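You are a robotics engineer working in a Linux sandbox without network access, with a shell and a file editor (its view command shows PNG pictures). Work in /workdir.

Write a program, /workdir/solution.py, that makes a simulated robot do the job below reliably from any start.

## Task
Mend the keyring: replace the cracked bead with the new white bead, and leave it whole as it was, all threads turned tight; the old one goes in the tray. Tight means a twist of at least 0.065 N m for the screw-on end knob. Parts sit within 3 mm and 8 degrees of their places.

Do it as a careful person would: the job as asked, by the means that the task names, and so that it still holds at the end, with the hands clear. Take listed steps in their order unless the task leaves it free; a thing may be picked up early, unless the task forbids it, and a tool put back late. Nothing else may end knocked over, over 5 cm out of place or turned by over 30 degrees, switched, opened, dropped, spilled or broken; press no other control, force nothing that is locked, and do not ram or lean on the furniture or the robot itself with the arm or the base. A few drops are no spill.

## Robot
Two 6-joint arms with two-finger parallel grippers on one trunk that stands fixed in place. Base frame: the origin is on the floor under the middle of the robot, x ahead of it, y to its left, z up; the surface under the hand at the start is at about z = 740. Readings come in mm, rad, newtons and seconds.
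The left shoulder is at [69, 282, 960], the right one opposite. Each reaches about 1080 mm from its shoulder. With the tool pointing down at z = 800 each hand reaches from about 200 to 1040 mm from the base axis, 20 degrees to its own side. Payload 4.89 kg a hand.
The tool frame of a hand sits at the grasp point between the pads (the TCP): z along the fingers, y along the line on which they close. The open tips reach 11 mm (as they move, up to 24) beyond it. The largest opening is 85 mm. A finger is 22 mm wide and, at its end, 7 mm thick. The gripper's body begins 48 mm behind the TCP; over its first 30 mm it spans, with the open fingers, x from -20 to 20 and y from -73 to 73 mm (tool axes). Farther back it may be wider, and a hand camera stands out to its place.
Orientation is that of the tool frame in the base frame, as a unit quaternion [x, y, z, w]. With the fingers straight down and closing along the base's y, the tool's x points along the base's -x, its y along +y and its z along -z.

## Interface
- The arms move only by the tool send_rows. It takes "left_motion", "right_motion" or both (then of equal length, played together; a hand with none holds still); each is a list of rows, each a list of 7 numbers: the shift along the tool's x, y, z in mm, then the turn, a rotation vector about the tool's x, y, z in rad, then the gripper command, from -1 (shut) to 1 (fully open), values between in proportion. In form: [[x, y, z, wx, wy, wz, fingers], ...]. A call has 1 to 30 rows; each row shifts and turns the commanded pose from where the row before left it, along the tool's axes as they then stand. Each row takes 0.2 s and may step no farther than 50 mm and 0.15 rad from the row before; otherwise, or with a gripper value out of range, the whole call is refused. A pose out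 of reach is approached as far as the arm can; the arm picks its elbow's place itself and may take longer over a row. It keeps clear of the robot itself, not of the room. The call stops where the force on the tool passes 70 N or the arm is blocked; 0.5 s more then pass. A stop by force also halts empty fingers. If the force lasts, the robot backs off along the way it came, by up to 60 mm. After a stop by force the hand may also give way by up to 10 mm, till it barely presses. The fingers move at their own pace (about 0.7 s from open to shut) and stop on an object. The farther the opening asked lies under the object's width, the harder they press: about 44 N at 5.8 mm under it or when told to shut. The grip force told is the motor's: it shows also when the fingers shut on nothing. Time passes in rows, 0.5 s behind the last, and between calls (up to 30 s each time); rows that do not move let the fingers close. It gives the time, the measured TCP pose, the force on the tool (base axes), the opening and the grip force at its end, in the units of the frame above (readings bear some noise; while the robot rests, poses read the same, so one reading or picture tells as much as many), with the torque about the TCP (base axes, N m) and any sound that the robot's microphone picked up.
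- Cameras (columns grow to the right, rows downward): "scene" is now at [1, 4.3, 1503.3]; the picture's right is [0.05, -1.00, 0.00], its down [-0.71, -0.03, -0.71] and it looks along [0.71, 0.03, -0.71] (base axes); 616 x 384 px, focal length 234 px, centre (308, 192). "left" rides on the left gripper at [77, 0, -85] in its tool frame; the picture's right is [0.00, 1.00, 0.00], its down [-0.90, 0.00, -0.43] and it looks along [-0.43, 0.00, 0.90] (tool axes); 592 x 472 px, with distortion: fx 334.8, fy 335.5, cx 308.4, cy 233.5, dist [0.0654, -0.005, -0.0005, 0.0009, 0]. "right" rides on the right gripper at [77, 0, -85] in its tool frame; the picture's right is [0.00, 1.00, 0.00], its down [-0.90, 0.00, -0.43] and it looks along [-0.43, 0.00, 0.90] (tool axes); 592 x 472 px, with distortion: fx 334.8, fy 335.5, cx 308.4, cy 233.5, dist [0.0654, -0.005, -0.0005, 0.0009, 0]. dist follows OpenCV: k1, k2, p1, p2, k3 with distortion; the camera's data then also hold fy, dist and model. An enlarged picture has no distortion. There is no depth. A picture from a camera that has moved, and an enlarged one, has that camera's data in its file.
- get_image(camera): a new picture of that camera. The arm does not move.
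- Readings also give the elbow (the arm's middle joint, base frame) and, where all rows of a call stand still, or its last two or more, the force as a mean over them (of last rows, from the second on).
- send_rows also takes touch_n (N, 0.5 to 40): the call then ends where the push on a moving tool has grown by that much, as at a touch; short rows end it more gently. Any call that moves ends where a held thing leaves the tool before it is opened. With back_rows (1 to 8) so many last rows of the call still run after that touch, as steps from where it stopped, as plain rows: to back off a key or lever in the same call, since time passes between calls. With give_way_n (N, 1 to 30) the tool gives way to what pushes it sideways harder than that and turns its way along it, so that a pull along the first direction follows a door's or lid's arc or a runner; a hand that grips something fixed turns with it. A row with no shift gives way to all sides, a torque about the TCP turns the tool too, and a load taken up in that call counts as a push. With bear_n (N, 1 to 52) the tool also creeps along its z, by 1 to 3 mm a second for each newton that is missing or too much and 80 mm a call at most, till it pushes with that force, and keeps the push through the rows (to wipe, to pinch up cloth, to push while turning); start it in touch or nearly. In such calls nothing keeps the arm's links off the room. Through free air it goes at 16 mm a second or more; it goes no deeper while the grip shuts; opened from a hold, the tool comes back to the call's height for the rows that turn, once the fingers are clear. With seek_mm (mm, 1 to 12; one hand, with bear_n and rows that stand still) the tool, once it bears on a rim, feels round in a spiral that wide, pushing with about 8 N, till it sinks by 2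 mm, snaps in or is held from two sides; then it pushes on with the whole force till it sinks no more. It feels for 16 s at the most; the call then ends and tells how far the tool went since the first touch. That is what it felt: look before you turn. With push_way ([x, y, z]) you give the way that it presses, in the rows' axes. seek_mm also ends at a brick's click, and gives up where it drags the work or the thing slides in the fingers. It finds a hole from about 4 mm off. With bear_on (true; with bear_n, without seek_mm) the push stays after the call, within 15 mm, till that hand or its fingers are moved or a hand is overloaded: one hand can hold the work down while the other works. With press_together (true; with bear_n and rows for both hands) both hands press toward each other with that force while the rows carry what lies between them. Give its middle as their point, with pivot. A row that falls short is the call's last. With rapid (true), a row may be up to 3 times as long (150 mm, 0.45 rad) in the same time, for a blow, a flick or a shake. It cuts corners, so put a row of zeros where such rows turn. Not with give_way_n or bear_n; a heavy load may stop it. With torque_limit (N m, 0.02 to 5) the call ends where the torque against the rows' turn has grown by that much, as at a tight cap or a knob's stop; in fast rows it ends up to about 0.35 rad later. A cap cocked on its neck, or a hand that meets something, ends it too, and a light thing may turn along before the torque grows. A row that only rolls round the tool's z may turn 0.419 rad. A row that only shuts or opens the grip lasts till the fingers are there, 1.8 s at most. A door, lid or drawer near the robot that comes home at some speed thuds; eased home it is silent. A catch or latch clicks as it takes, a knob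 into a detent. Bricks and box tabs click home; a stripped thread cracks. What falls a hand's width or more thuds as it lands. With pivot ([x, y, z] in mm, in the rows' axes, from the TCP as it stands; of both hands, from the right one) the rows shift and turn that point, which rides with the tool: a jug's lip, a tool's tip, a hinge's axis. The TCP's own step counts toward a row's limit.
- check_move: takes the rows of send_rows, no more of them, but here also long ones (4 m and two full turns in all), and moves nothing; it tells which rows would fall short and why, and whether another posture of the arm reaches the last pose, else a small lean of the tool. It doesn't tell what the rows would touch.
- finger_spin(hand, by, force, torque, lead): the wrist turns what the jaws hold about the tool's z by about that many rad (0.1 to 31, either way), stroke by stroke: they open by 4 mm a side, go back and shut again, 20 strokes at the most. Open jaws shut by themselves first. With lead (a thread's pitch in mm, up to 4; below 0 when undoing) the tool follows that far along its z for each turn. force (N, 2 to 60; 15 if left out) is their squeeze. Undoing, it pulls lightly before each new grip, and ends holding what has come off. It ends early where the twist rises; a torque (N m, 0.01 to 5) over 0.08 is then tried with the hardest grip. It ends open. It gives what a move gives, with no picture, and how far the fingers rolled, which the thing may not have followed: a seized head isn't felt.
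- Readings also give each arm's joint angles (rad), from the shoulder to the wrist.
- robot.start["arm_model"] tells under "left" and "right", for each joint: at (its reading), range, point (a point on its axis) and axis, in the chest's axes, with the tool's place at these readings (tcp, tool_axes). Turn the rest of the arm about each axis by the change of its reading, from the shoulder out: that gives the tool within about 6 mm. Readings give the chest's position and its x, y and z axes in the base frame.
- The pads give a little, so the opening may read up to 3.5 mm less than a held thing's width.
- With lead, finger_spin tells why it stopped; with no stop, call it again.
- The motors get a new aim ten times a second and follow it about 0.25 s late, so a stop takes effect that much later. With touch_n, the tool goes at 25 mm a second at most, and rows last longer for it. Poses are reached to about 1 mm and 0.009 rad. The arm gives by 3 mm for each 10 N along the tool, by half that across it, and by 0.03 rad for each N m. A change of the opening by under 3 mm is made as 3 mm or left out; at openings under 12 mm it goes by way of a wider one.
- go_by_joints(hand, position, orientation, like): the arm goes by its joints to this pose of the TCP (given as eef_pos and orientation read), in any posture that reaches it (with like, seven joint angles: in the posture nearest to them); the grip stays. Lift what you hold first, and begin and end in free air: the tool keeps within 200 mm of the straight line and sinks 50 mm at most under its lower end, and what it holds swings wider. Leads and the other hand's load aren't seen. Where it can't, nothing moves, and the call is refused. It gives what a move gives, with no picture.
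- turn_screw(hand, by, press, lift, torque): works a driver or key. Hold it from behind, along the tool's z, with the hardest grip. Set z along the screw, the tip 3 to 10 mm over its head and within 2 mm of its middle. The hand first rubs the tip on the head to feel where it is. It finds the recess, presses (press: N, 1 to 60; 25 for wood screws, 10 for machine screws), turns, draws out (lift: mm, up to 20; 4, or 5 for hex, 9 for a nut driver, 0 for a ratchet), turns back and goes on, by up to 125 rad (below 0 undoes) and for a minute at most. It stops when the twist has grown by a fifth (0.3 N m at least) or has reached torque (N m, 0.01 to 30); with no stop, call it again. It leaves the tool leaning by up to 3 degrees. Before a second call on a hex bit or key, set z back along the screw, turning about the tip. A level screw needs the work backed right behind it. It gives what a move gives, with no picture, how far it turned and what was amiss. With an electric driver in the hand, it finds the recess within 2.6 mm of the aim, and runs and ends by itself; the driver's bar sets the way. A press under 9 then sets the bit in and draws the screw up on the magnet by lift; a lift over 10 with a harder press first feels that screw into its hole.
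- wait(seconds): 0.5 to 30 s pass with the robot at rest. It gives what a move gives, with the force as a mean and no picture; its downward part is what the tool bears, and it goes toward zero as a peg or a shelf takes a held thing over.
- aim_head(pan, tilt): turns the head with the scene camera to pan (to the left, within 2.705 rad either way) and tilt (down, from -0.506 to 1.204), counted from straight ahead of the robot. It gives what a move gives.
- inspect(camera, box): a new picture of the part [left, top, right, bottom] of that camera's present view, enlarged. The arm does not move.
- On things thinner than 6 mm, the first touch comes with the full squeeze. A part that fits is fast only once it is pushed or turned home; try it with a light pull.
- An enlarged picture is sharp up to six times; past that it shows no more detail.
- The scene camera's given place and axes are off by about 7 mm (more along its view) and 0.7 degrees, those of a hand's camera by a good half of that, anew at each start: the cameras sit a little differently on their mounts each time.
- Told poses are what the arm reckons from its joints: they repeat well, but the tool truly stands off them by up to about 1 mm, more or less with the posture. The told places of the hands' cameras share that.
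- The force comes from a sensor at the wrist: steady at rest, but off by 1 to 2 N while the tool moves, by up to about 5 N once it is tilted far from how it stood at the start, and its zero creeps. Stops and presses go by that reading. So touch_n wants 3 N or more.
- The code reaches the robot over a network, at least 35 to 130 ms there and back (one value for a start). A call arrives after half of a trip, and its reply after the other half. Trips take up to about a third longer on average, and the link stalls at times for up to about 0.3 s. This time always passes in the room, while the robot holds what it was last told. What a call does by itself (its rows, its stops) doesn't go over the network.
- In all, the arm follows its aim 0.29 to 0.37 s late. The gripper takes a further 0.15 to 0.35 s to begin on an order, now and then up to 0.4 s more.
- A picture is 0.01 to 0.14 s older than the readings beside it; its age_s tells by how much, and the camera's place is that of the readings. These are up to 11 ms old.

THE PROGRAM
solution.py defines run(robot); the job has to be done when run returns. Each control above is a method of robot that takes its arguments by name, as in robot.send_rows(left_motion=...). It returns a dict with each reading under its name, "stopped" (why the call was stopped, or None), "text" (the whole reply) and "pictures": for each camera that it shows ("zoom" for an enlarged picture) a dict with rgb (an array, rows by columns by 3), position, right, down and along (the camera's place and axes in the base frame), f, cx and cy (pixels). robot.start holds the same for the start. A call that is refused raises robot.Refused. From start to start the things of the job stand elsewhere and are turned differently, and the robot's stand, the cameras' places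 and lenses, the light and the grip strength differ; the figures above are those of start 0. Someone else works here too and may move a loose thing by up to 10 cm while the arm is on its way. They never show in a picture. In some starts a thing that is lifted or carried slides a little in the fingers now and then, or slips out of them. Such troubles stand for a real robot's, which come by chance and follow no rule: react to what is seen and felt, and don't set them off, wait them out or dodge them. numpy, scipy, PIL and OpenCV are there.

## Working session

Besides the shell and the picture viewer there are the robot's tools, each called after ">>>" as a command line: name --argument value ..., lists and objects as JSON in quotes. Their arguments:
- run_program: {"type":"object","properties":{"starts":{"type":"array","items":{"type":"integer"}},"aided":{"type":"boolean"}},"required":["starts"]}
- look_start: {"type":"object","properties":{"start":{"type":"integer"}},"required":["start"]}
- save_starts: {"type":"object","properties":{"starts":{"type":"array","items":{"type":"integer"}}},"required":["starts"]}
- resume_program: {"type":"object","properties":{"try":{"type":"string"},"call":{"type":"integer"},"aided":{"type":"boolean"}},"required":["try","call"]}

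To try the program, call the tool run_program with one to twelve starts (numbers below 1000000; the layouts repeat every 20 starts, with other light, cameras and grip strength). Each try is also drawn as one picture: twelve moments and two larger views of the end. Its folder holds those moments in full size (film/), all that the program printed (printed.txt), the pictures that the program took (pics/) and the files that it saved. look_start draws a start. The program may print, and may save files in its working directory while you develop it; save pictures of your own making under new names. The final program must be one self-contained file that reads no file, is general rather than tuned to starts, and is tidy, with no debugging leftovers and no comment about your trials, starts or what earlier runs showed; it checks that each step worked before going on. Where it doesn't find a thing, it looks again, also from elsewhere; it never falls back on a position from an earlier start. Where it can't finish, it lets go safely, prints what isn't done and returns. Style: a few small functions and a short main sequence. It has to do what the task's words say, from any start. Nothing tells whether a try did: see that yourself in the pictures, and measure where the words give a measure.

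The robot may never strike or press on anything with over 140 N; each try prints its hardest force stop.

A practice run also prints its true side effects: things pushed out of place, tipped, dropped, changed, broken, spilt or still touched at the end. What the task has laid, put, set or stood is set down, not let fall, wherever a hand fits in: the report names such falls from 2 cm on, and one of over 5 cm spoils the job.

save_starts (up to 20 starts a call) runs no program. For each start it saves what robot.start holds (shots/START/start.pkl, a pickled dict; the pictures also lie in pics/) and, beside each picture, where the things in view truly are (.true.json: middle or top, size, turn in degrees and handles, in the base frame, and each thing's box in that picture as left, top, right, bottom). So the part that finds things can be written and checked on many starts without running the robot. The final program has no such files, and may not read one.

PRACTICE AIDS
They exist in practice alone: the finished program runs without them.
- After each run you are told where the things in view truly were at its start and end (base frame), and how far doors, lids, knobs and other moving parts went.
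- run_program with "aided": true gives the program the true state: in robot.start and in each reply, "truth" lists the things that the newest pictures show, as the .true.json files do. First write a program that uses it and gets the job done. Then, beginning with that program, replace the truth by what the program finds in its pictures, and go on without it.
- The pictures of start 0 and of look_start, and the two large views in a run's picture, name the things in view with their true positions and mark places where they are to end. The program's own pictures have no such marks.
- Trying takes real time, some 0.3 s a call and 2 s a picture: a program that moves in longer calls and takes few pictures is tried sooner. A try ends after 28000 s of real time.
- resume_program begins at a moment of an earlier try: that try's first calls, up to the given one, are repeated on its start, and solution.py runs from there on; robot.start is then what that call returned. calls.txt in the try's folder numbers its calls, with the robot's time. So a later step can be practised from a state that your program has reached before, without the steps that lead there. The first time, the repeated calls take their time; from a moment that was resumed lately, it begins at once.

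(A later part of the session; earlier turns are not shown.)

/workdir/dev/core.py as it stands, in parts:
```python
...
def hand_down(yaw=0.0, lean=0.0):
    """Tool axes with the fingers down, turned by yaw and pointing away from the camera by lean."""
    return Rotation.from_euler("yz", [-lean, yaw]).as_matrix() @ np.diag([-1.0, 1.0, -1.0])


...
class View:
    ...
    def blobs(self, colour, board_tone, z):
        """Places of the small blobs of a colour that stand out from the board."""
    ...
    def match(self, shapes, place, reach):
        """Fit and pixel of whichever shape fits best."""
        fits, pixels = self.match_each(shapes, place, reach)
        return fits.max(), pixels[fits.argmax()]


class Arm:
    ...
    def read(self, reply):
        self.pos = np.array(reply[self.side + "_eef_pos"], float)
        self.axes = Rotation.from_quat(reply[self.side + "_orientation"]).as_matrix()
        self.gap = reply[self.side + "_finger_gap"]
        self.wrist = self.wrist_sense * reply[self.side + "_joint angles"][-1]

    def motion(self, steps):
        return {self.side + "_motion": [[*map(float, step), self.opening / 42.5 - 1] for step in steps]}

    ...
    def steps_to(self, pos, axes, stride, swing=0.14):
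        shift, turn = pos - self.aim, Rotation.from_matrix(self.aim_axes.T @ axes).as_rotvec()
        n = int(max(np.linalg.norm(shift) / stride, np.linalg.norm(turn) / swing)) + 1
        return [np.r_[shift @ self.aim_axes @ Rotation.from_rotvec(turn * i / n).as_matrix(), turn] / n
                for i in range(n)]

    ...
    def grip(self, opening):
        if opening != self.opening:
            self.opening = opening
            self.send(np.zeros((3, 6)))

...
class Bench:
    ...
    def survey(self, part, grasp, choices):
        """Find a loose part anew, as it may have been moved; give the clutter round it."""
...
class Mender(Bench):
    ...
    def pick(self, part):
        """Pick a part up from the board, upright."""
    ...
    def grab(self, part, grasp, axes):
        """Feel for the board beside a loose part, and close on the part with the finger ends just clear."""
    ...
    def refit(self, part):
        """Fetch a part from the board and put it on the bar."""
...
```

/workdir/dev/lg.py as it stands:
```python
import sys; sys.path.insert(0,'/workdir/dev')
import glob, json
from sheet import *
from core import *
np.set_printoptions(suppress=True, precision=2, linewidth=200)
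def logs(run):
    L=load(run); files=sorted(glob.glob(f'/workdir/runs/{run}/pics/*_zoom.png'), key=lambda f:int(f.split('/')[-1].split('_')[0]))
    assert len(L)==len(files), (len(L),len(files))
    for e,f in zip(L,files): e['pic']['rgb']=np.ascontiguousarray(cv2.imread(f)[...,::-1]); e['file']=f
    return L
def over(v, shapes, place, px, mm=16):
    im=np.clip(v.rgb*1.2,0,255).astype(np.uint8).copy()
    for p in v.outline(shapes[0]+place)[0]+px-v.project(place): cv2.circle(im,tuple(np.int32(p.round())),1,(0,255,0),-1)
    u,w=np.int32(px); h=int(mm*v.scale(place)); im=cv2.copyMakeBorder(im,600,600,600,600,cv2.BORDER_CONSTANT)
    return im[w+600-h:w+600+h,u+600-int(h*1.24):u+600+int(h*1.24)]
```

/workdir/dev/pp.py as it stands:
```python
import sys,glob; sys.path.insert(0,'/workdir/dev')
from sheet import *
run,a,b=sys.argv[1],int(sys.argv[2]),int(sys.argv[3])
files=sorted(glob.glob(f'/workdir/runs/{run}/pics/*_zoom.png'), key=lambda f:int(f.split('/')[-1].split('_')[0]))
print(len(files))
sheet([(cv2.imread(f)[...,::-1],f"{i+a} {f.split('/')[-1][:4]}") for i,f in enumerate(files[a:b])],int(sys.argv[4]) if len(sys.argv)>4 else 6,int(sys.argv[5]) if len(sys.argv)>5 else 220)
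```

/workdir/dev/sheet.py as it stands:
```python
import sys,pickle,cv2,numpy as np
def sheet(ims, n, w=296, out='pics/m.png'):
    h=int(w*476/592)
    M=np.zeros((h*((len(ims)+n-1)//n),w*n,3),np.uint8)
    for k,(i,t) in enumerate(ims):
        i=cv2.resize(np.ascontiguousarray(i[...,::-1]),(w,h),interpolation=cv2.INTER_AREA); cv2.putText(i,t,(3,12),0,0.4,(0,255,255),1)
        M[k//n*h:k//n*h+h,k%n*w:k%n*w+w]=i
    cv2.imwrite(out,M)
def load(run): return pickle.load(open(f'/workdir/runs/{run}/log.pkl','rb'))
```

```bash
cd /workdir; show(){ grep -v "match(\|blobs(\|grip(\|sight_\|spot_part\|survey(" runs/014_start$1/out.txt | awk -v a=$2 -v b=$3 '{n=0; if (match($0,/#[0-9]+/)) n=substr($0,RSTART+1,RLENGTH-1)+0; if(n) m=n; if(m>=a&&m<=b) print}' | sed 's/res \[[^]]*\] //; s/tip \[[^]]*\] //; s/  */ /g' | cut -c1-210; }; echo 24; show 24 335 372 | head -16; echo 33; show 33 225 240; echo 34; show 34 365 384; echo 20; show 20 240 258
```

```text
24
 choose_axes([739.81 -87.63 757.1 ],[ 0. 0. 17.7],[33],[]) -> <-0.00,0.00> t=545.5 #336 pos [803. 52.3 905.7] gap 29.9 grasp [-0.1 0.24 20.7 ] TRUE [803.0, 52.0, 805.0] yaw 2.0 tilt 0
 hover(bicone,[ 0. 0. 17.7],[33]) -> <-0.00,0.00> t=547.2 #337 pos [738.9 -88.9 906.3] gap 29.9 grasp [-0.1 0.24 20.7 ] TRUE [741.0, -87.0, 756.0] yaw -79.0 tilt 55
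 identify(bicone,[739.46 -88.06 757.1 ]) -> [740.75 -87.19 757.1 ] t=547.2 #339 pos [738.9 -88.9 906.3] gap 29.9 grasp [-0.1 0.24 20.7 ] TRUE [741.0, -87.0, 756.0] yaw -79.0 tilt 55
 choose_axes([740.75 -87.19 757.1 ],[ 0. 0. 17.7],[33],.) -> <-0.00,0.00> t=547.2 #340 pos [738.9 -88.9 906.3] gap 29.9 grasp [-0.1 0.24 20.7 ] TRUE [803.0, 52.0, 805.0] yaw 2.0 tilt 0
 hover(bicone,[ 0. 0. 17.7],[33],.) -> <-0.00,0.00> t=549.0 #341 pos [740.4 -87.9 906.4] gap 29.9 grasp [-0.1 0.24 20.7 ] TRUE [741.0, -87.0, 756.0] yaw -79.0 tilt 55
 examine(bicone) -> (1.00,2.36) t=554.0 #344 pos [740.8 -87.5 805.4] gap 29.9 grasp [-0.1 0.24 20.7 ] TRUE [741.0, -87.0, 756.0] yaw -79.0 tilt 55
 choose_axes([740.93 -87.35 757.1 ],[-2.5 0. 21.2],[22],.) -> <1.50,0.00> t=554.0 #345 pos [740.8 -87.5 805.4] gap 29.9 grasp [-0.1 0.24 20.7 ] TRUE [803.0, 52.0, 805.0] yaw 2.0 tilt 0
 hover(bicone,[-2.5 0. 21.2],[22],.) -> <1.50,0.00> t=559.4 #347 pos [740.6 -89.9 906.7] gap 29.9 grasp [-0.1 0.24 20.7 ] TRUE [741.0, -87.0, 756.0] yaw -79.0 tilt 55
 feel_down(769.30) -> False t=570.3 #349 pos [740.3 -90.1 771.6] F [-0.7, -0.2, 2.6]
 grab(bicone,[-2.5 0. 21.2],<1.50,0.00>) -> ! t=570.3 #349 pos [740.3 -90.1 771.6] gap 29.9 grasp [-0.1 0.24 20.7 ] TRUE [741.0, -87.0, 756.0] yaw -79.0 tilt 55
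 stand_up(bicone,1.00,2.36,.) -> ! t=570.3 #349 pos [740.3 -90.1 771.6] gap 29.9 grasp [-0.1 0.24 20.7 ] TRUE [741.0, -87.0, 756.0] yaw -79.0 tilt 55
 pick(bicone) -> ! t=570.3 #349 pos [740.3 -90.1 771.6] gap 29.9 grasp [-0.1 0.24 20.7 ] TRUE [741.0, -87.0, 756.0] yaw -79.0 tilt 55
refit(bicone) -> ! t=570.3 #349 pos [740.3 -90.1 771.6] gap 29.9 grasp [-0.1 0.24 20.7 ] TRUE [741.0, -87.0, 756.0] yaw -79.0 tilt 55
Trying again: the board is not felt under the fingers.
 choose_axes([740.93 -87.35 757.1 ],[ 0. 0. 17.7],[33],[]) -> <-0.00,0.00> t=575.9 #353 pos [802.3 52.1 907. ] gap 29.9 grasp [-0.1 0.24 20.7 ] TRUE [803.0, 52.0, 805.0] yaw 2.0 tilt 0
 hover(bicone,[ 0. 0. 17.7],[33]) -> <-0.00,0.00> t=578.4 #354 pos [741. -86.3 907.1] gap 29.9 grasp [-0.1 0.24 20.7 ] TRUE [741.0, -87.0, 756.0] yaw -79.0 tilt 55
33
examine(white bead) -> (0,0) t=391.1 #225 pos [643.1 -20.8 805.7] gap 30.4 grasp [-1.89 -0. 20.81] TRUE [644.0, -22.0, 756.0] yaw -143.0 tilt 0
 choose_axes([644.8 -22.21 756.6 ],[-2.5 0. 21.2],[4],.) -> <-0.39,0.49> t=391.1 #226 pos [643.1 -20.8 805.7] gap 30.4 grasp [-1.89 -0. 20.81] TRUE [752.0, 2.0, 805.0] yaw 2.0 tilt 0
hover(white bead,[-2.5 0. 21.2],[4],.) -> <-0.39,0.49> t=395.2 #228 pos [634.8 -16.6 908.1] gap 30.4 grasp [-1.89 -0. 20.81] TRUE [644.0, -22.0, 756.0] yaw -143.0 tilt 0
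 feel_down(765.13) -> True t=404.6 #230 pos [633.2 -15.8 773.7] F [0.5, -1.5, 0.6]
 close_on(white bead,[644.8 -22.21 756.6 ],<-0.39,0.49>) -> None t=409.1 #233 pos [633.1 -16.9 774.8] gap 18.5 grasp [-2.74 -0. 22.1 ] TRUE [644.0, -21.0, 757.0] yaw -141.0 tilt 1
grab(white bead,[-2.5 0. 21.2],<-0.39,0.49>) -> None t=409.1 #233 pos [633.1 -16.9 774.8] gap 18.5 grasp [-2.74 -0. 22.1 ] TRUE [644.0, -21.0, 757.0] yaw -141.0 tilt 1
The call 234 stopped in row 9 (right hand): the held thing left the tool; the commanded pose is now the measured one []
 free_spot(<-1.45,1.08>) -> ! t=411.4 #234 pos [633.8 -17.1 902.6] gap 14.3 grasp [-2.74 -0. 22.1 ] TRUE [752.0, 2.0, 805.0] yaw 2.0 tilt 0
set_aside(white bead) -> ! t=411.4 #234 pos [633.8 -17.1 902.6] gap 14.3 grasp [-2.74 -0. 22.1 ] TRUE [657.0, -42.0, 757.0] yaw -89.0 tilt 90
The topple failed stopped in row 9 (right hand): the held thing left the tool; the commanded pose is now the measured one
 choose_axes([644.8 -22.21 756.6 ],[ 0. 0. 17.7],[33],[]) -> <-0.00,0.00> t=415.9 #239 pos [752.9 2.1 905.9] gap 30.4 grasp [-2.74 -0. 22.1 ] TRUE [752.0, 2.0, 805.0] yaw 2.0 tilt 0
 hover(white bead,[ 0. 0. 17.7],[33]) -> <-0.00,0.00> t=417.4 #240 pos [644.5 -22.7 905.9] gap 30.4 grasp [-2.74 -0. 22.1 ] TRUE [657.0, -42.0, 757.0] yaw -89.0 tilt 90
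34
 choose_axes([819.82 -8.32 757.5 ],[ 0. 0. 17.7],[33],[]) -> <1.20,0.20> t=615.6 #366 pos [821.8 -24.8 799.4] gap 30.0 grasp [-2.66 0. 20.65] TRUE [802.0, 52.0, 805.0] yaw 2.0 tilt 0
 hover(bicone,[ 0. 0. 17.7],[33]) -> <1.20,0.20> t=622.9 #368 pos [818.9 -12.3 905.8] gap 30.0 grasp [-2.66 0. 20.65] TRUE [802.0, 52.0, 792.0] yaw 2.0 tilt 0
 identify(bicone,[819.94 -6.13 757.5 ]) -> [820.07 -6.3 757.5 ] t=622.9 #370 pos [818.9 -12.3 905.8] gap 30.0 grasp [-2.66 0. 20.65] TRUE [819.0, -7.0, 757.0] yaw 76.0 tilt 0
 choose_axes([820.07 -6.3 757.5 ],[ 0. 0. 17.7],[33],.) -> <1.50,0.00> t=622.9 #371 pos [818.9 -12.3 905.8] gap 30.0 grasp [-2.66 0. 20.65] 
 hover(bicone,[ 0. 0. 17.7],[33],.) -> <1.50,0.00> t=625.3 #372 pos [820.3 -7.1 906.2] gap 30.0 grasp [-2.66 0. 20.65] TRUE [819.0, -7.0, 757.0] yaw 76.0 tilt 0
 examine(bicone) -> (0,0) t=630.5 #375 pos [820.6 -7. 805.6] gap 30.0 grasp [-2.66 0. 20.65] TRUE [819.0, -7.0, 757.0] yaw 76.0 tilt 0
 feel_down(766.20) -> True t=636.8 #377 pos [820.4 -7. 772. ] F [-0.4, 0.1, 1.8]
 close_on(bicone,[819.8 -6.23 757.5 ],<1.50,0.00>) -> None t=641.6 #380 pos [819.4 -6. 775. ] gap 17.6 grasp [ 0.12 -0. 17.5 ] TRUE [819.0, -7.0, 758.0] yaw 75.0 tilt 2
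 grab(bicone,[ 0. 0. 17.7],<1.50,0.00>) -> None t=641.6 #380 pos [819.4 -6. 775. ] gap 17.6 grasp [ 0.12 -0. 17.5 ] TRUE [819.0, -7.0, 758.0] yaw 75.0 tilt 2
 pick(bicone) -> None t=641.6 #380 pos [819.4 -6. 775. ] gap 17.6 grasp [ 0.12 -0. 17.5 ] TRUE [819.0, -7.0, 758.0] yaw 75.0 tilt 2
The call 381 stopped in row 6 (right hand): the held thing left the tool; the commanded pose is now the measured one []
 thread(bicone) -> ! t=643.3 #381 pos [819.3 -6. 855.5] gap 12.8 grasp [ 0.12 -0. 17.5 ] TRUE [819.0, -13.0, 756.0] yaw -3.0 tilt 90
refit(bicone) -> ! t=643.3 #381 pos [819.3 -6. 855.5] gap 12.8 grasp [ 0.12 -0. 17.5 ] TRUE [819.0, -13.0, 756.0] yaw -3.0 tilt 90
Trying again: stopped in row 6 (right hand): the held thing left the tool; the commanded pose is now the measured one.
20
 feel_down(758.77) -> True t=422.8 #241 pos [705.6 -72.4 769.3] F [4.2, -3.2, 1.7]
 lower([702.61 -51.02 752.8 ]) -> 4.53 t=422.8 #241 pos [705.6 -72.4 769.3] gap 12.9 grasp [-0.14 -0. 25.12] TRUE [753.0, 2.0, 805.0] yaw 1.0 tilt 0
set_aside(rondelle) -> ! t=422.8 #241 pos [705.6 -72.4 769.3] gap 12.9 grasp [-0.14 -0. 25.12] TRUE [703.0, -49.0, 757.0] yaw -176.0 tilt 90
The topple failed something lies under the rondelle
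 free_spot(<-1.45,1.08>) -> [ 776.61 -118.02 748.8 ] t=428.9 #244 pos [751.9 2.1 906.4] gap 12.9 grasp [-0.14 -0. 25.12] TRUE [753.0, 2.0, 805.0] yaw 1.0 tilt 0
 feel_down(758.77) -> True t=440.4 #247 pos [ 779.9 -139.4 769.7] F [4.9, -2.9, 2.3]
 lower([ 776.61 -118.02 752.8 ]) -> 4.93 t=440.4 #247 pos [ 779.9 -139.4 769.7] gap 12.9 grasp [-0.14 -0. 25.12] TRUE [753.0, 2.0, 805.0] yaw 1.0 tilt 0
set_aside(rondelle) -> ! t=440.4 #247 pos [ 779.9 -139.4 769.7] gap 12.9 grasp [-0.14 -0. 25.12] TRUE [777.0, -116.0, 757.0] yaw -177.0 tilt 90
Trying again: something lies under the rondelle.
 free_spot(<-1.45,1.08>) -> [688.61 -36.02 748.8 ] t=446.5 #250 pos [752.4 2.2 906.3] gap 12.9 grasp [-0.14 -0. 25.12] TRUE [753.0, 2.0, 805.0] yaw 1.0 tilt 0
 feel_down(758.77) -> True t=457.9 #253 pos [691. -57.3 769.1] F [4.0, -2.0, 2.0]
 lower([688.61 -36.02 752.8 ]) -> 4.33 t=457.9 #253 pos [691. -57.3 769.1] gap 12.9 grasp [-0.14 -0. 25.12] TRUE [753.0, 2.0, 805.0] yaw 1.0 tilt 0
 set_aside(rondelle) -> ! t=457.9 #253 pos [691. -57.3 769.1] gap 12.9 grasp [-0.14 -0. 25.12] TRUE [688.0, -34.0, 756.0] yaw -177.0 tilt 90
discard(cracked bead) -> ! t=457.9 #253 pos [691. -57.3 769.1] gap 12.9 grasp [-0.14 -0. 25.12] TRUE [902.0, -4.0, 760.0] yaw 37.0 tilt 0
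Trying again: something lies under the rondelle.
 free_spot(<-1.45,1.08>) -> [ 773.61 -117.02 748.8 ] t=464.0 #256 pos [752.1 1.3 906.9] gap 12.9 grasp [-0.14 -0. 25.12] TRUE [753.0, 2.0, 805.0] yaw 1.0 tilt 0
The call 257 stopped in row 13 (right hand): the held thing left the tool; the commanded pose is now the measured one ['heard: thud']
 set_aside(rondelle) -> ! t=467.4 #257 pos [ 774.9 -138.8 907.2] gap 7.1 grasp [-0.14 -0. 25.12] TRUE [753.0, 3.0, 805.0] yaw 1.0 tilt 0
discard(cracked bead) -> ! t=467.4 #257 pos [ 774.9 -138.8 907.2] gap 7.1 grasp [-0.14 -0. 25.12] TRUE [902.0, -4.0, 760.0] yaw 37.0 tilt 0
Trying again: stopped in row 13 (right hand): the held thing left the tool; the commanded pose is now the measured one.
```

```bash
cd /workdir && sed -n 376,383p runs/014_start34/calls.txt; cat > solution.py <<'EOF'
import numpy as np
def run(robot):
    g=12.5/42.5-1
    def show(r):
        t=[t for t in r['truth'] if t['name'].startswith('large') and t['centre'][1]<30]
        print(r['t'],r['right_eef_pos'],r['right_finger_gap'],r['right_grasp_force'],r['right_force'],[(x['centre'],x['yaw'],x['tilt']) for x in t],r['stopped'])
    show(robot.start)
    robot.inspect(camera='right',box=[240,240,380,380])
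    for k in range(2): show(robot.send_rows(right_motion=[[0,0,0,0,0,0,g]]*3))
    for k in range(8): show(robot.send_rows(right_motion=[[0,0,-14.5,0,0,0,g]]))
EOF
```

```text
376 632.5 s send_rows
377 636.8 s send_rows
378 637.8 s send_rows
379 639.6 s send_rows
380 641.6 s send_rows
381 643.3 s send_rows
382 645.1 s send_rows
383 646.7 s send_rows
```

>>> resume_program --try "014_start34" --call 380 --aided true

```text
start 34: the program ran to its end; ended at 652 s after 11 calls; force stops 0; side effects: none; picture: runs/015_start34/film.png
truly, at the start (base frame, mm): white bead middle [706.0, -21.0, 756.0], turned 123.0 degrees; tray top [952.0, 47.0, 752.0], turned 0.0 degrees; keyring leaflet middle [759.0, 306.0, 873.0], turned -4.0 degrees; yellow bead middle [627.0, 47.0, 756.0], turned 0.0 degrees; green bead middle [652.0, -8.0, 756.0], turned 0.0 degrees; slotted keyring holder middle [802.0, 52.0, 764.0], turned 0.0 degrees
truly, at the end (base frame, mm): white bead middle [802.0, 52.0, 817.0], turned 113.0 degrees; large blue bicone middle [821.0, -4.0, 756.0], turned -56.0 degrees; screw-on end knob middle [759.0, -26.0, 755.0], turned 130.0 degrees; cracked bead middle [954.0, 50.0, 760.0], turned 70.0 degrees; tray top [952.0, 47.0, 752.0], turned 0.0 degrees; slotted keyring holder middle [802.0, 52.0, 764.0], turned 0.0 degrees; mending board middle [802.0, 12.0, 747.0], turned 0.0 degrees; tray middle [952.0, 47.0, 758.0], turned 0.0 degrees; green bead middle [652.0, -8.0, 756.0], turned 0.0 degrees; yellow bead middle [627.0, 47.0, 756.0], turned 0.0 degrees; keyring leaflet middle [759.0, 306.0, 873.0], turned -4.0 degrees
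641.6 [819.5, -6.0, 775.1] 17.6 24.4 [-0.2, 0.2, 0.2] [] None
643.1 [819.4, -6.0, 775.1] 17.6 24.4 [-0.5, -0.1, 0.5] [([819.0, -7.0, 758.0], 75.0, 2)] None
644.5 [819.4, -5.9, 775.1] 17.6 24.3 [-0.1, 0.2, 0.7] [([819.0, -7.0, 758.0], 75.0, 2)] None
645.4 [819.6, -5.8, 789.2] 17.6 24.3 [0.6, 0.1, 0.1] [([819.0, -7.0, 772.0], 75.0, 1)] None
646.4 [819.4, -6.0, 803.8] 17.6 24.5 [0.1, 0.4, -0.6] [([819.0, -7.0, 786.0], 75.0, 1)] None
647.4 [819.6, -5.9, 818.1] 12.4 0.1 [-0.6, 1.0, -0.6] [([821.0, -4.0, 756.0], -56.0, 125)] stopped in row 1 (right hand): the held thing left the tool; the commanded pose is now the measured one
648.4 [819.8, -5.8, 832.2] 12.8 0.2 [-0.2, 0.8, 0.1] [([821.0, -4.0, 756.0], -56.0, 125)] None
649.4 [819.5, -5.7, 847.2] 12.8 0.1 [0.4, -0.6, 0.2] [([821.0, -4.0, 756.0], -56.0, 125)] None
650.4 [819.6, -5.8, 861.5] 12.8 0.0 [0.1, 0.3, -0.8] [([821.0, -4.0, 756.0], -56.0, 125)] None
651.4 [819.4, -5.8, 875.6] 12.8 0.1 [-1.2, 0.3, -0.4] [([821.0, -4.0, 756.0], -56.0, 125)] None
652.4 [819.4, -5.8, 890.6] 12.8 0.0 [-0.3, 0.1, 0.2] [([821.0, -4.0, 756.0], -56.0, 125)] None
```

```bash
cd /workdir; cat > dev/show.sh <<'EOF'
#!/bin/bash
# show.sh RUN FROM TO [extra exclude]
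grep -v "match(\|blobs(\|grip(\|sight_\|spot_part\|survey(\|choose_axes\|pick(\|refit(\|grab(\|${4:-zzzz}" /workdir/runs/$1/out.txt | awk -v a=$2 -v b=$3 '{n=0; if (match($0,/#[0-9]+/)) n=substr($0,RSTART+1,RLENGTH-1)+0; if(n) m=n; if(m>=a&&m<=b) print}' | sed 's/res \[[^]]*\] //; s/tip \[[^]]*\] //; s/grasp \[[^]]*\] //; s/TRUE \[[0-9. ,]*805.0\].*//; s/  */ /g' | cut -c1-190
EOF
chmod +x dev/show.sh; dev/show.sh 014_start41 290 345 | head -24; echo; dev/show.sh 014_start46 240 265 | head -20
```

```text
 hover(white bead,[ 0. 0. 17.7],[33]) -> <-0.00,0.00> t=482.4 #291 pos [710.7 -53.9 905.3] gap 29.9 TRUE [712.0, -55.0, 757.0] yaw -152.0 tilt 90
 identify(white bead,[710.7 -56.81 755.5 ]) -> [710.56 -54.2 755.5 ] t=482.4 #293 pos [710.7 -53.9 905.3] gap 29.9 TRUE [712.0, -55.0, 757.0] yaw -152.0 tilt 90
 hover(white bead,[ 0. 0. 17.7],[33],.) -> <0.30,0.00> t=484.2 #295 pos [710.8 -54.1 905.5] gap 29.9 TRUE [712.0, -55.0, 757.0] yaw -152.0 tilt 90
 examine(white bead) -> (1.57,-1.05) t=489.2 #298 pos [710.7 -53.9 804.4] gap 29.9 TRUE [712.0, -55.0, 757.0] yaw -152.0 tilt 90
 hover(white bead,[-2.5 0. 21.2],[23],.) -> <-1.50,0.00> t=494.9 #301 pos [710.6 -51.9 905.9] gap 29.9 TRUE [712.0, -55.0, 757.0] yaw -152.0 tilt 90
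 feel_down(767.70) -> True t=506.4 #303 pos [710.6 -53. 770.7] F [0.2, 0.1, 1.5]
 close_on(white bead,[711.01 -54.77 755.5 ],<-1.50,0.00>) -> None t=510.4 #306 pos [710.6 -52. 776.2] gap 20.4 TRUE [711.0, -55.0, 757.0] yaw -154.0 tilt 90
 free_spot(<-0.00,0.00>) -> [728.83 114.42 747. ] t=515.7 #309 pos [801.2 51.5 905.8] gap 20.4 
 feel_down(770.19) -> True t=525.8 #312 pos [726.1 114.4 776.1] F [0.2, -0.3, 0.8]
 lower([728.83 114.42 755.5 ]) -> -0.09 t=525.8 #312 pos [726.1 114.4 776.1] gap 20.4 
 set_aside(white bead) -> None t=528.9 #314 pos [726.2 114.2 806.2] gap 29.6 TRUE [729.0, 115.0, 757.0] yaw -68.0 tilt 90
 stand_up(white bead,1.57,-1.05,.) -> None t=528.9 #314 pos [726.2 114.2 806.2] gap 29.6 TRUE [729.0, 115.0, 757.0] yaw -68.0 tilt 90
 hover(white bead,[ 0. 0. 17.7],[33]) -> <-0.00,0.00> t=531.9 #317 pos [729.1 114.2 904.6] gap 29.6 TRUE [729.0, 115.0, 757.0] yaw -68.0 tilt 90
 identify(white bead,[730.81 113.88 755.5 ]) -> [727.45 114.21 755.5 ] t=531.9 #319 pos [729.1 114.2 904.6] gap 29.6 TRUE [729.0, 115.0, 757.0] yaw -68.0 tilt 90
 hover(white bead,[ 0. 0. 17.7],[33],.) -> <-0.00,0.00> t=533.6 #321 pos [727.5 114.3 904.9] gap 29.6 TRUE [729.0, 115.0, 757.0] yaw -68.0 tilt 90
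 examine(white bead) -> (1.57,0.39) t=538.6 #324 pos [727. 114.2 804.2] gap 29.6 TRUE [729.0, 115.0, 757.0] yaw -68.0 tilt 90
 hover(white bead,[-2.5 0. 21.2],[23],.) -> <0.39,0.49> t=542.7 #327 pos [717.2 109.6 905.3] gap 29.6 TRUE [729.0, 115.0, 757.0] yaw -68.0 tilt 90
 feel_down(764.03) -> True t=552.0 #329 pos [715.4 109.6 773. ] F [1.7, -1.0, 2.4]
 close_on(white bead,[728.03 114.03 755.5 ],<0.39,0.49>) -> ! t=556.2 #332 pos [716.3 109.5 773.9] gap 14.8 TRUE [808.0, 102.0, 757.0] yaw -76.0 tilt 90
 stand_up(white bead,1.57,0.39,.) -> ! t=556.2 #332 pos [716.3 109.5 773.9] gap 14.8 TRUE [808.0, 102.0, 757.0] yaw -76.0 tilt 90
Trying again: the white bead is not between the fingers.
 hover(white bead,[ 0. 0. 17.7],[33]) -> <-0.00,0.00> t=563.6 #338 pos [727.6 114.1 905. ] gap 29.6 TRUE [808.0, 102.0, 757.0] yaw -76.0 tilt 90
 identify(white bead,[720.14 195.76 755.5 ]) -> None t=563.6 #340 pos [727.6 114.1 905. ] gap 29.6 TRUE [808.0, 102.0, 757.0] yaw -76.0 tilt 90
 identify(white bead,[734.96 202.11 755.5 ]) -> None t=563.6 #341 pos [727.6 114.1 905. ] gap 29.6 TRUE [808.0, 102.0, 757.0] yaw -76.0 tilt 90

 free_spot(<-2.44,1.08>) -> [813.68 -16.46 748. ] t=350.4 #240 pos [850.7 51.9 906.5] gap 16.6 
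set_aside(bicone) -> ! t=352.1 #241 pos [840.3 37.6 905.5] gap 16.6 TRUE [842.0, 42.0, 885.0] yaw -41.0 tilt 38
The topple failed the arm fell short
 free_spot(<-2.44,1.08>) -> [786.68 -58.46 748. ] t=353.7 #243 pos [848.7 51.7 905.9] gap 16.6 
set_aside(bicone) -> ! t=355.5 #244 pos [834. 28.6 905.6] gap 16.6 TRUE [836.0, 33.0, 885.0] yaw -41.0 tilt 38
Trying again: the arm fell short.
 free_spot(<-2.44,1.08>) -> [814.68 -15.46 748. ] t=357.1 #246 pos [849.3 51.3 906.7] gap 16.6 
 set_aside(bicone) -> ! t=358.8 #247 pos [839.2 37.8 906.5] gap 16.6 TRUE [842.0, 42.0, 886.0] yaw -41.0 tilt 38
discard(cracked bead) -> ! t=358.8 #247 pos [839.2 37.8 906.5] gap 16.6 TRUE [1003.0, 51.0, 760.0] yaw 29.0 tilt 0
Trying again: the arm fell short.
 free_spot(<-2.44,1.08>) -> [787.68 -56.46 748. ] t=360.4 #249 pos [849.6 51.2 905.7] gap 16.6 
 set_aside(bicone) -> ! t=362.2 #250 pos [833.7 29.3 904.9] gap 16.6 TRUE [836.0, 34.0, 884.0] yaw -40.0 tilt 38
discard(cracked bead) -> ! t=362.2 #250 pos [833.7 29.3 904.9] gap 16.6 TRUE [1003.0, 51.0, 760.0] yaw 29.0 tilt 0
Trying again: the arm fell short.
 free_spot(<-2.44,1.08>) -> [815.68 -13.46 748. ] t=364.7 #253 pos [849.9 52.2 906.5] gap 16.6 
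 set_aside(bicone) -> ! t=366.5 #254 pos [840.1 38.2 905.9] gap 16.6 TRUE [843.0, 43.0, 885.0] yaw -42.0 tilt 40
discard(cracked bead) -> ! t=366.5 #254 pos [840.1 38.2 905.9] gap 16.6 TRUE [1003.0, 51.0, 760.0] yaw 29.0 tilt 0
Trying again: the arm fell short.
 free_spot(<-2.44,1.08>) -> [788.68 -56.46 748. ] t=368.1 #256 pos [849.3 51.7 906.9] gap 16.6 
 set_aside(bicone) -> ! t=369.9 #257 pos [834.9 30. 905.8] gap 16.6 TRUE [837.0, 34.0, 885.0] yaw -41.0 tilt 40
```

```bash
cd /workdir && cat dev/core.py > solution.py && cat >> solution.py <<'EOF'
def run(robot):
    class A(Arm):
        def __init__(s,robot,side):
            s.robot,s.side,s.wrist_sense=robot,side,1; s.read(robot.start); s.aim,s.aim_axes=s.pos,s.axes; s.opening=12.5
    a=A(robot,'left'); print(a.pos,robot.start['left_joint angles'])
    for spot in ([815,-15],[787,-57],[760,0],[760,-90]):
        out=[]
        for yaw in np.arange(-10,11)*0.3:
            t=robot.check_move(**a.motion(a.steps_to(np.r_[spot,906.],hand_down(yaw,-1.08),4000,4)))['text']
            out.append(f"{yaw:.1f}" if 'short' not in t else '-')
            if spot[1]==-57 and round(yaw,1) in(-2.4,-1.5): print(t[:330])
        print(spot,*out)
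EOF
python dev/pp.py 014_start41 0 1; python - <<'EOF'
import sys; sys.path.insert(0,'/workdir/dev')
from lg import *
L=logs('014_start41')
sheet([(e['pic']['rgb'],f"{e['n']} {e['tag'].split('/')[-1][:10]}") for e in L if 345<e['n']<400 and 'spot_part' in e['tag'].split('/')[-1]][:4],2,592)
EOF
```

```text
129
```

>>> resume_program --try "014_start46" --call 239

```text
start 46: the program ran to its end; ended at 360 s after 84 calls; force stops 0; side effects: bc blue2 is still touched; picture: runs/016_start46/film.png
truly, at the start (base frame, mm): keyring bar middle [852.0, 52.0, 805.0], turned 0.0 degrees; large blue bicone middle [852.0, 52.0, 792.0], turned 0.0 degrees; gold rondelle middle [852.0, 52.0, 805.0], turned 0.0 degrees; white bead middle [743.0, -26.0, 756.0], turned -47.0 degrees; gold rondelle middle [852.0, 52.0, 830.0], turned 0.0 degrees; large blue bicone middle [852.0, 52.0, 843.0], turned 0.0 degrees; screw-on end knob middle [852.0, 52.0, 858.0], turned 0.0 degrees; cracked bead middle [852.0, 52.0, 817.0], turned 0.0 degrees; tray top [1002.0, 47.0, 752.0], turned 0.0 degrees; keyring leaflet middle [892.0, 288.0, 873.0], turned 5.0 degrees; green bead middle [702.0, -8.0, 756.0], turned 0.0 degrees; yellow bead middle [677.0, 47.0, 756.0], turned 0.0 degrees; mending board middle [852.0, 12.0, 747.0], turned 0.0 degrees
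truly, at the end (base frame, mm): keyring bar middle [851.0, 52.0, 805.0], turned 2.0 degrees; large blue bicone middle [851.0, 52.0, 792.0], turned 2.0 degrees; gold rondelle middle [851.0, 52.0, 805.0], turned 2.0 degrees; white bead middle [743.0, -26.0, 756.0], turned -47.0 degrees; gold rondelle middle [762.0, -97.0, 752.0], turned 2.0 degrees; large blue bicone middle [854.0, 52.0, 885.0], turned -23.0 degrees; screw-on end knob middle [776.0, 40.0, 755.0], turned -100.0 degrees; cracked bead middle [1003.0, 51.0, 760.0], turned 29.0 degrees; tray top [1002.0, 47.0, 752.0], turned 0.0 degrees; slotted keyring holder middle [852.0, 52.0, 764.0], turned 0.0 degrees; mending board middle [852.0, 12.0, 747.0], turned 0.0 degrees; tray middle [1002.0, 47.0, 758.0], turned 0.0 degrees; green bead middle [702.0, -8.0, 756.0], turned 0.0 degrees; yellow bead middle [677.0, 47.0, 756.0], turned 0.0 degrees; keyring leaflet middle [892.0, 288.0, 873.0], turned 5.0 degrees
[850.8  51.9 906.6] [0.281, 1.052, 0.0, 0.574, 1.632, 1.569, 0.276]
[815, -15] -3.0 -2.7 - - - - - - - - - - - - - 1.5 1.8 2.1 2.4 2.7 -
left hand would fall short: row 1 (row 1: joint 3 at its end (1 is at the shoulder); short by 104.0 mm and 2.077 rad; another posture of the arm reaches the last pose)
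left hand would fall short: row 1 (row 1: joint 3 at its end (1 is at the shoulder); short by 110.0 mm and 1.553 rad; no clear posture reaches the last pose from here)
[787, -57] -3.0 -2.7 - - - - - - - - - - - - 1.2 1.5 1.8 2.1 2.4 - -
[760, 0] -3.0 -2.7 -2.4 - - - - - - - - - - - 1.2 1.5 1.8 2.1 2.4 2.7 -
[760, -90] -3.0 -2.7 - - - - - - - - - - - - 1.2 1.5 1.8 2.1 2.4 - -
```

View /workdir/pics/m.png

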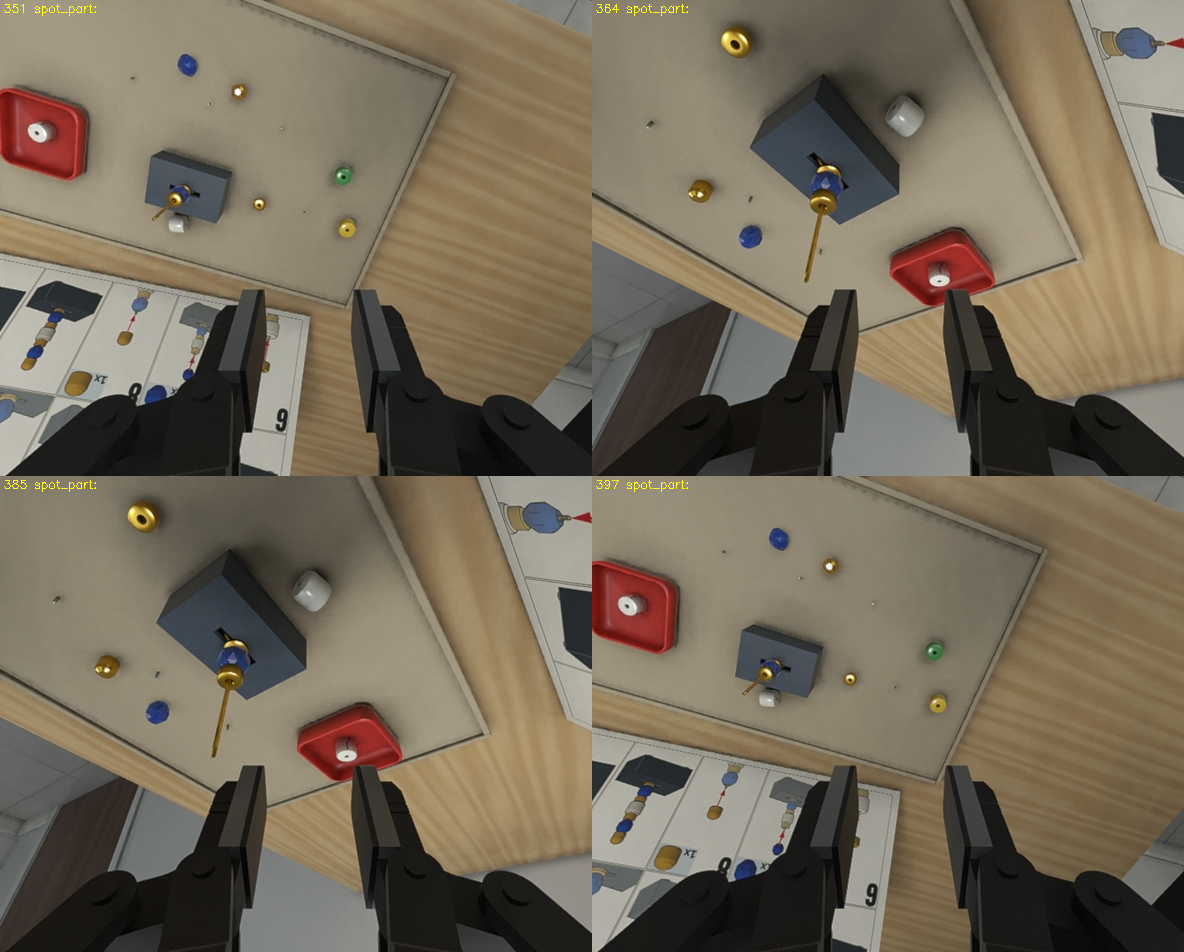

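```bash
cd /workdir && cat > solution.py <<'EOF'
import numpy as np
def run(robot):
    def show(r):
        t=[t for t in r['truth'] if t['name'].startswith('white')]
        print(r['t'],r['right_eef_pos'],r['right_finger_gap'],r['right_grasp_force'],r['right_force'],[(x['centre'],x['yaw'],x['tilt']) for x in t],r['stopped'])
    for o in (30,23,14.5,14.5):
        show(robot.send_rows(right_motion=[[0,0,0,0,0,0,o/42.5-1]]*3))
        robot.inspect(camera='right',box=[240,200,380,340])
EOF
```

```text
(no output)
```

>>> resume_program --try "014_start41" --call 330 --aided true

```text
start 41: the program ran to its end; ended at 559 s after 8 calls; force stops 0; side effects: bc board is still touched; picture: runs/017_start41/film.png
truly, at the start (base frame, mm): keyring bar middle [802.0, 52.0, 805.0], turned 0.0 degrees; large blue bicone middle [802.0, 52.0, 792.0], turned 0.0 degrees; gold rondelle middle [802.0, 52.0, 805.0], turned 0.0 degrees; white bead middle [710.0, 4.0, 756.0], turned 135.0 degrees; gold rondelle middle [802.0, 52.0, 830.0], turned 0.0 degrees; large blue bicone middle [802.0, 52.0, 843.0], turned 0.0 degrees; screw-on end knob middle [802.0, 52.0, 858.0], turned 0.0 degrees; cracked bead middle [802.0, 52.0, 817.0], turned 0.0 degrees; tray top [952.0, 47.0, 752.0], turned 0.0 degrees; keyring leaflet middle [827.0, 298.0, 873.0], turned 4.0 degrees; green bead middle [652.0, -8.0, 756.0], turned 0.0 degrees; yellow bead middle [627.0, 47.0, 756.0], turned 0.0 degrees; slotted keyring holder middle [802.0, 52.0, 764.0], turned 0.0 degrees; mending board middle [802.0, 12.0, 747.0], turned 0.0 degrees
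truly, at the end (base frame, mm): keyring bar middle [803.0, 52.0, 805.0], turned 2.0 degrees; large blue bicone middle [803.0, 52.0, 792.0], turned 1.0 degrees; gold rondelle middle [803.0, 52.0, 805.0], turned 2.0 degrees; white bead middle [808.0, 102.0, 757.0], turned -76.0 degrees; gold rondelle middle [728.0, 53.0, 752.0], turned 2.0 degrees; large blue bicone middle [826.0, -61.0, 756.0], turned -107.0 degrees; screw-on end knob middle [776.0, -54.0, 754.0], turned -139.0 degrees; cracked bead middle [952.0, 43.0, 760.0], turned 23.0 degrees; slotted keyring holder middle [802.0, 52.0, 764.0], turned 0.0 degrees; yellow bead middle [627.0, 47.0, 756.0], turned 0.0 degrees; mending board middle [802.0, 12.0, 747.0], turned 0.0 degrees; green bead middle [652.0, -8.0, 756.0], turned 0.0 degrees; keyring leaflet middle [827.0, 298.0, 873.0], turned 4.0 degrees; tray middle [952.0, 47.0, 758.0], turned 0.0 degrees
554.1 [717.3, 109.5, 773.6] 29.6 0.0 [1.4, -1.1, 1.0] [([808.0, 102.0, 757.0], -76.0, 90)] None
555.7 [717.4, 109.4, 773.7] 22.8 0.0 [1.4, -1.3, 1.1] [([808.0, 102.0, 757.0], -76.0, 90)] None
557.4 [717.3, 109.4, 773.6] 14.8 0.0 [1.4, -1.3, 1.2] [([808.0, 102.0, 757.0], -76.0, 90)] None
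558.8 [717.3, 109.4, 773.6] 14.8 0.2 [1.4, -1.4, 1.2] [([808.0, 102.0, 757.0], -76.0, 90)] None
```

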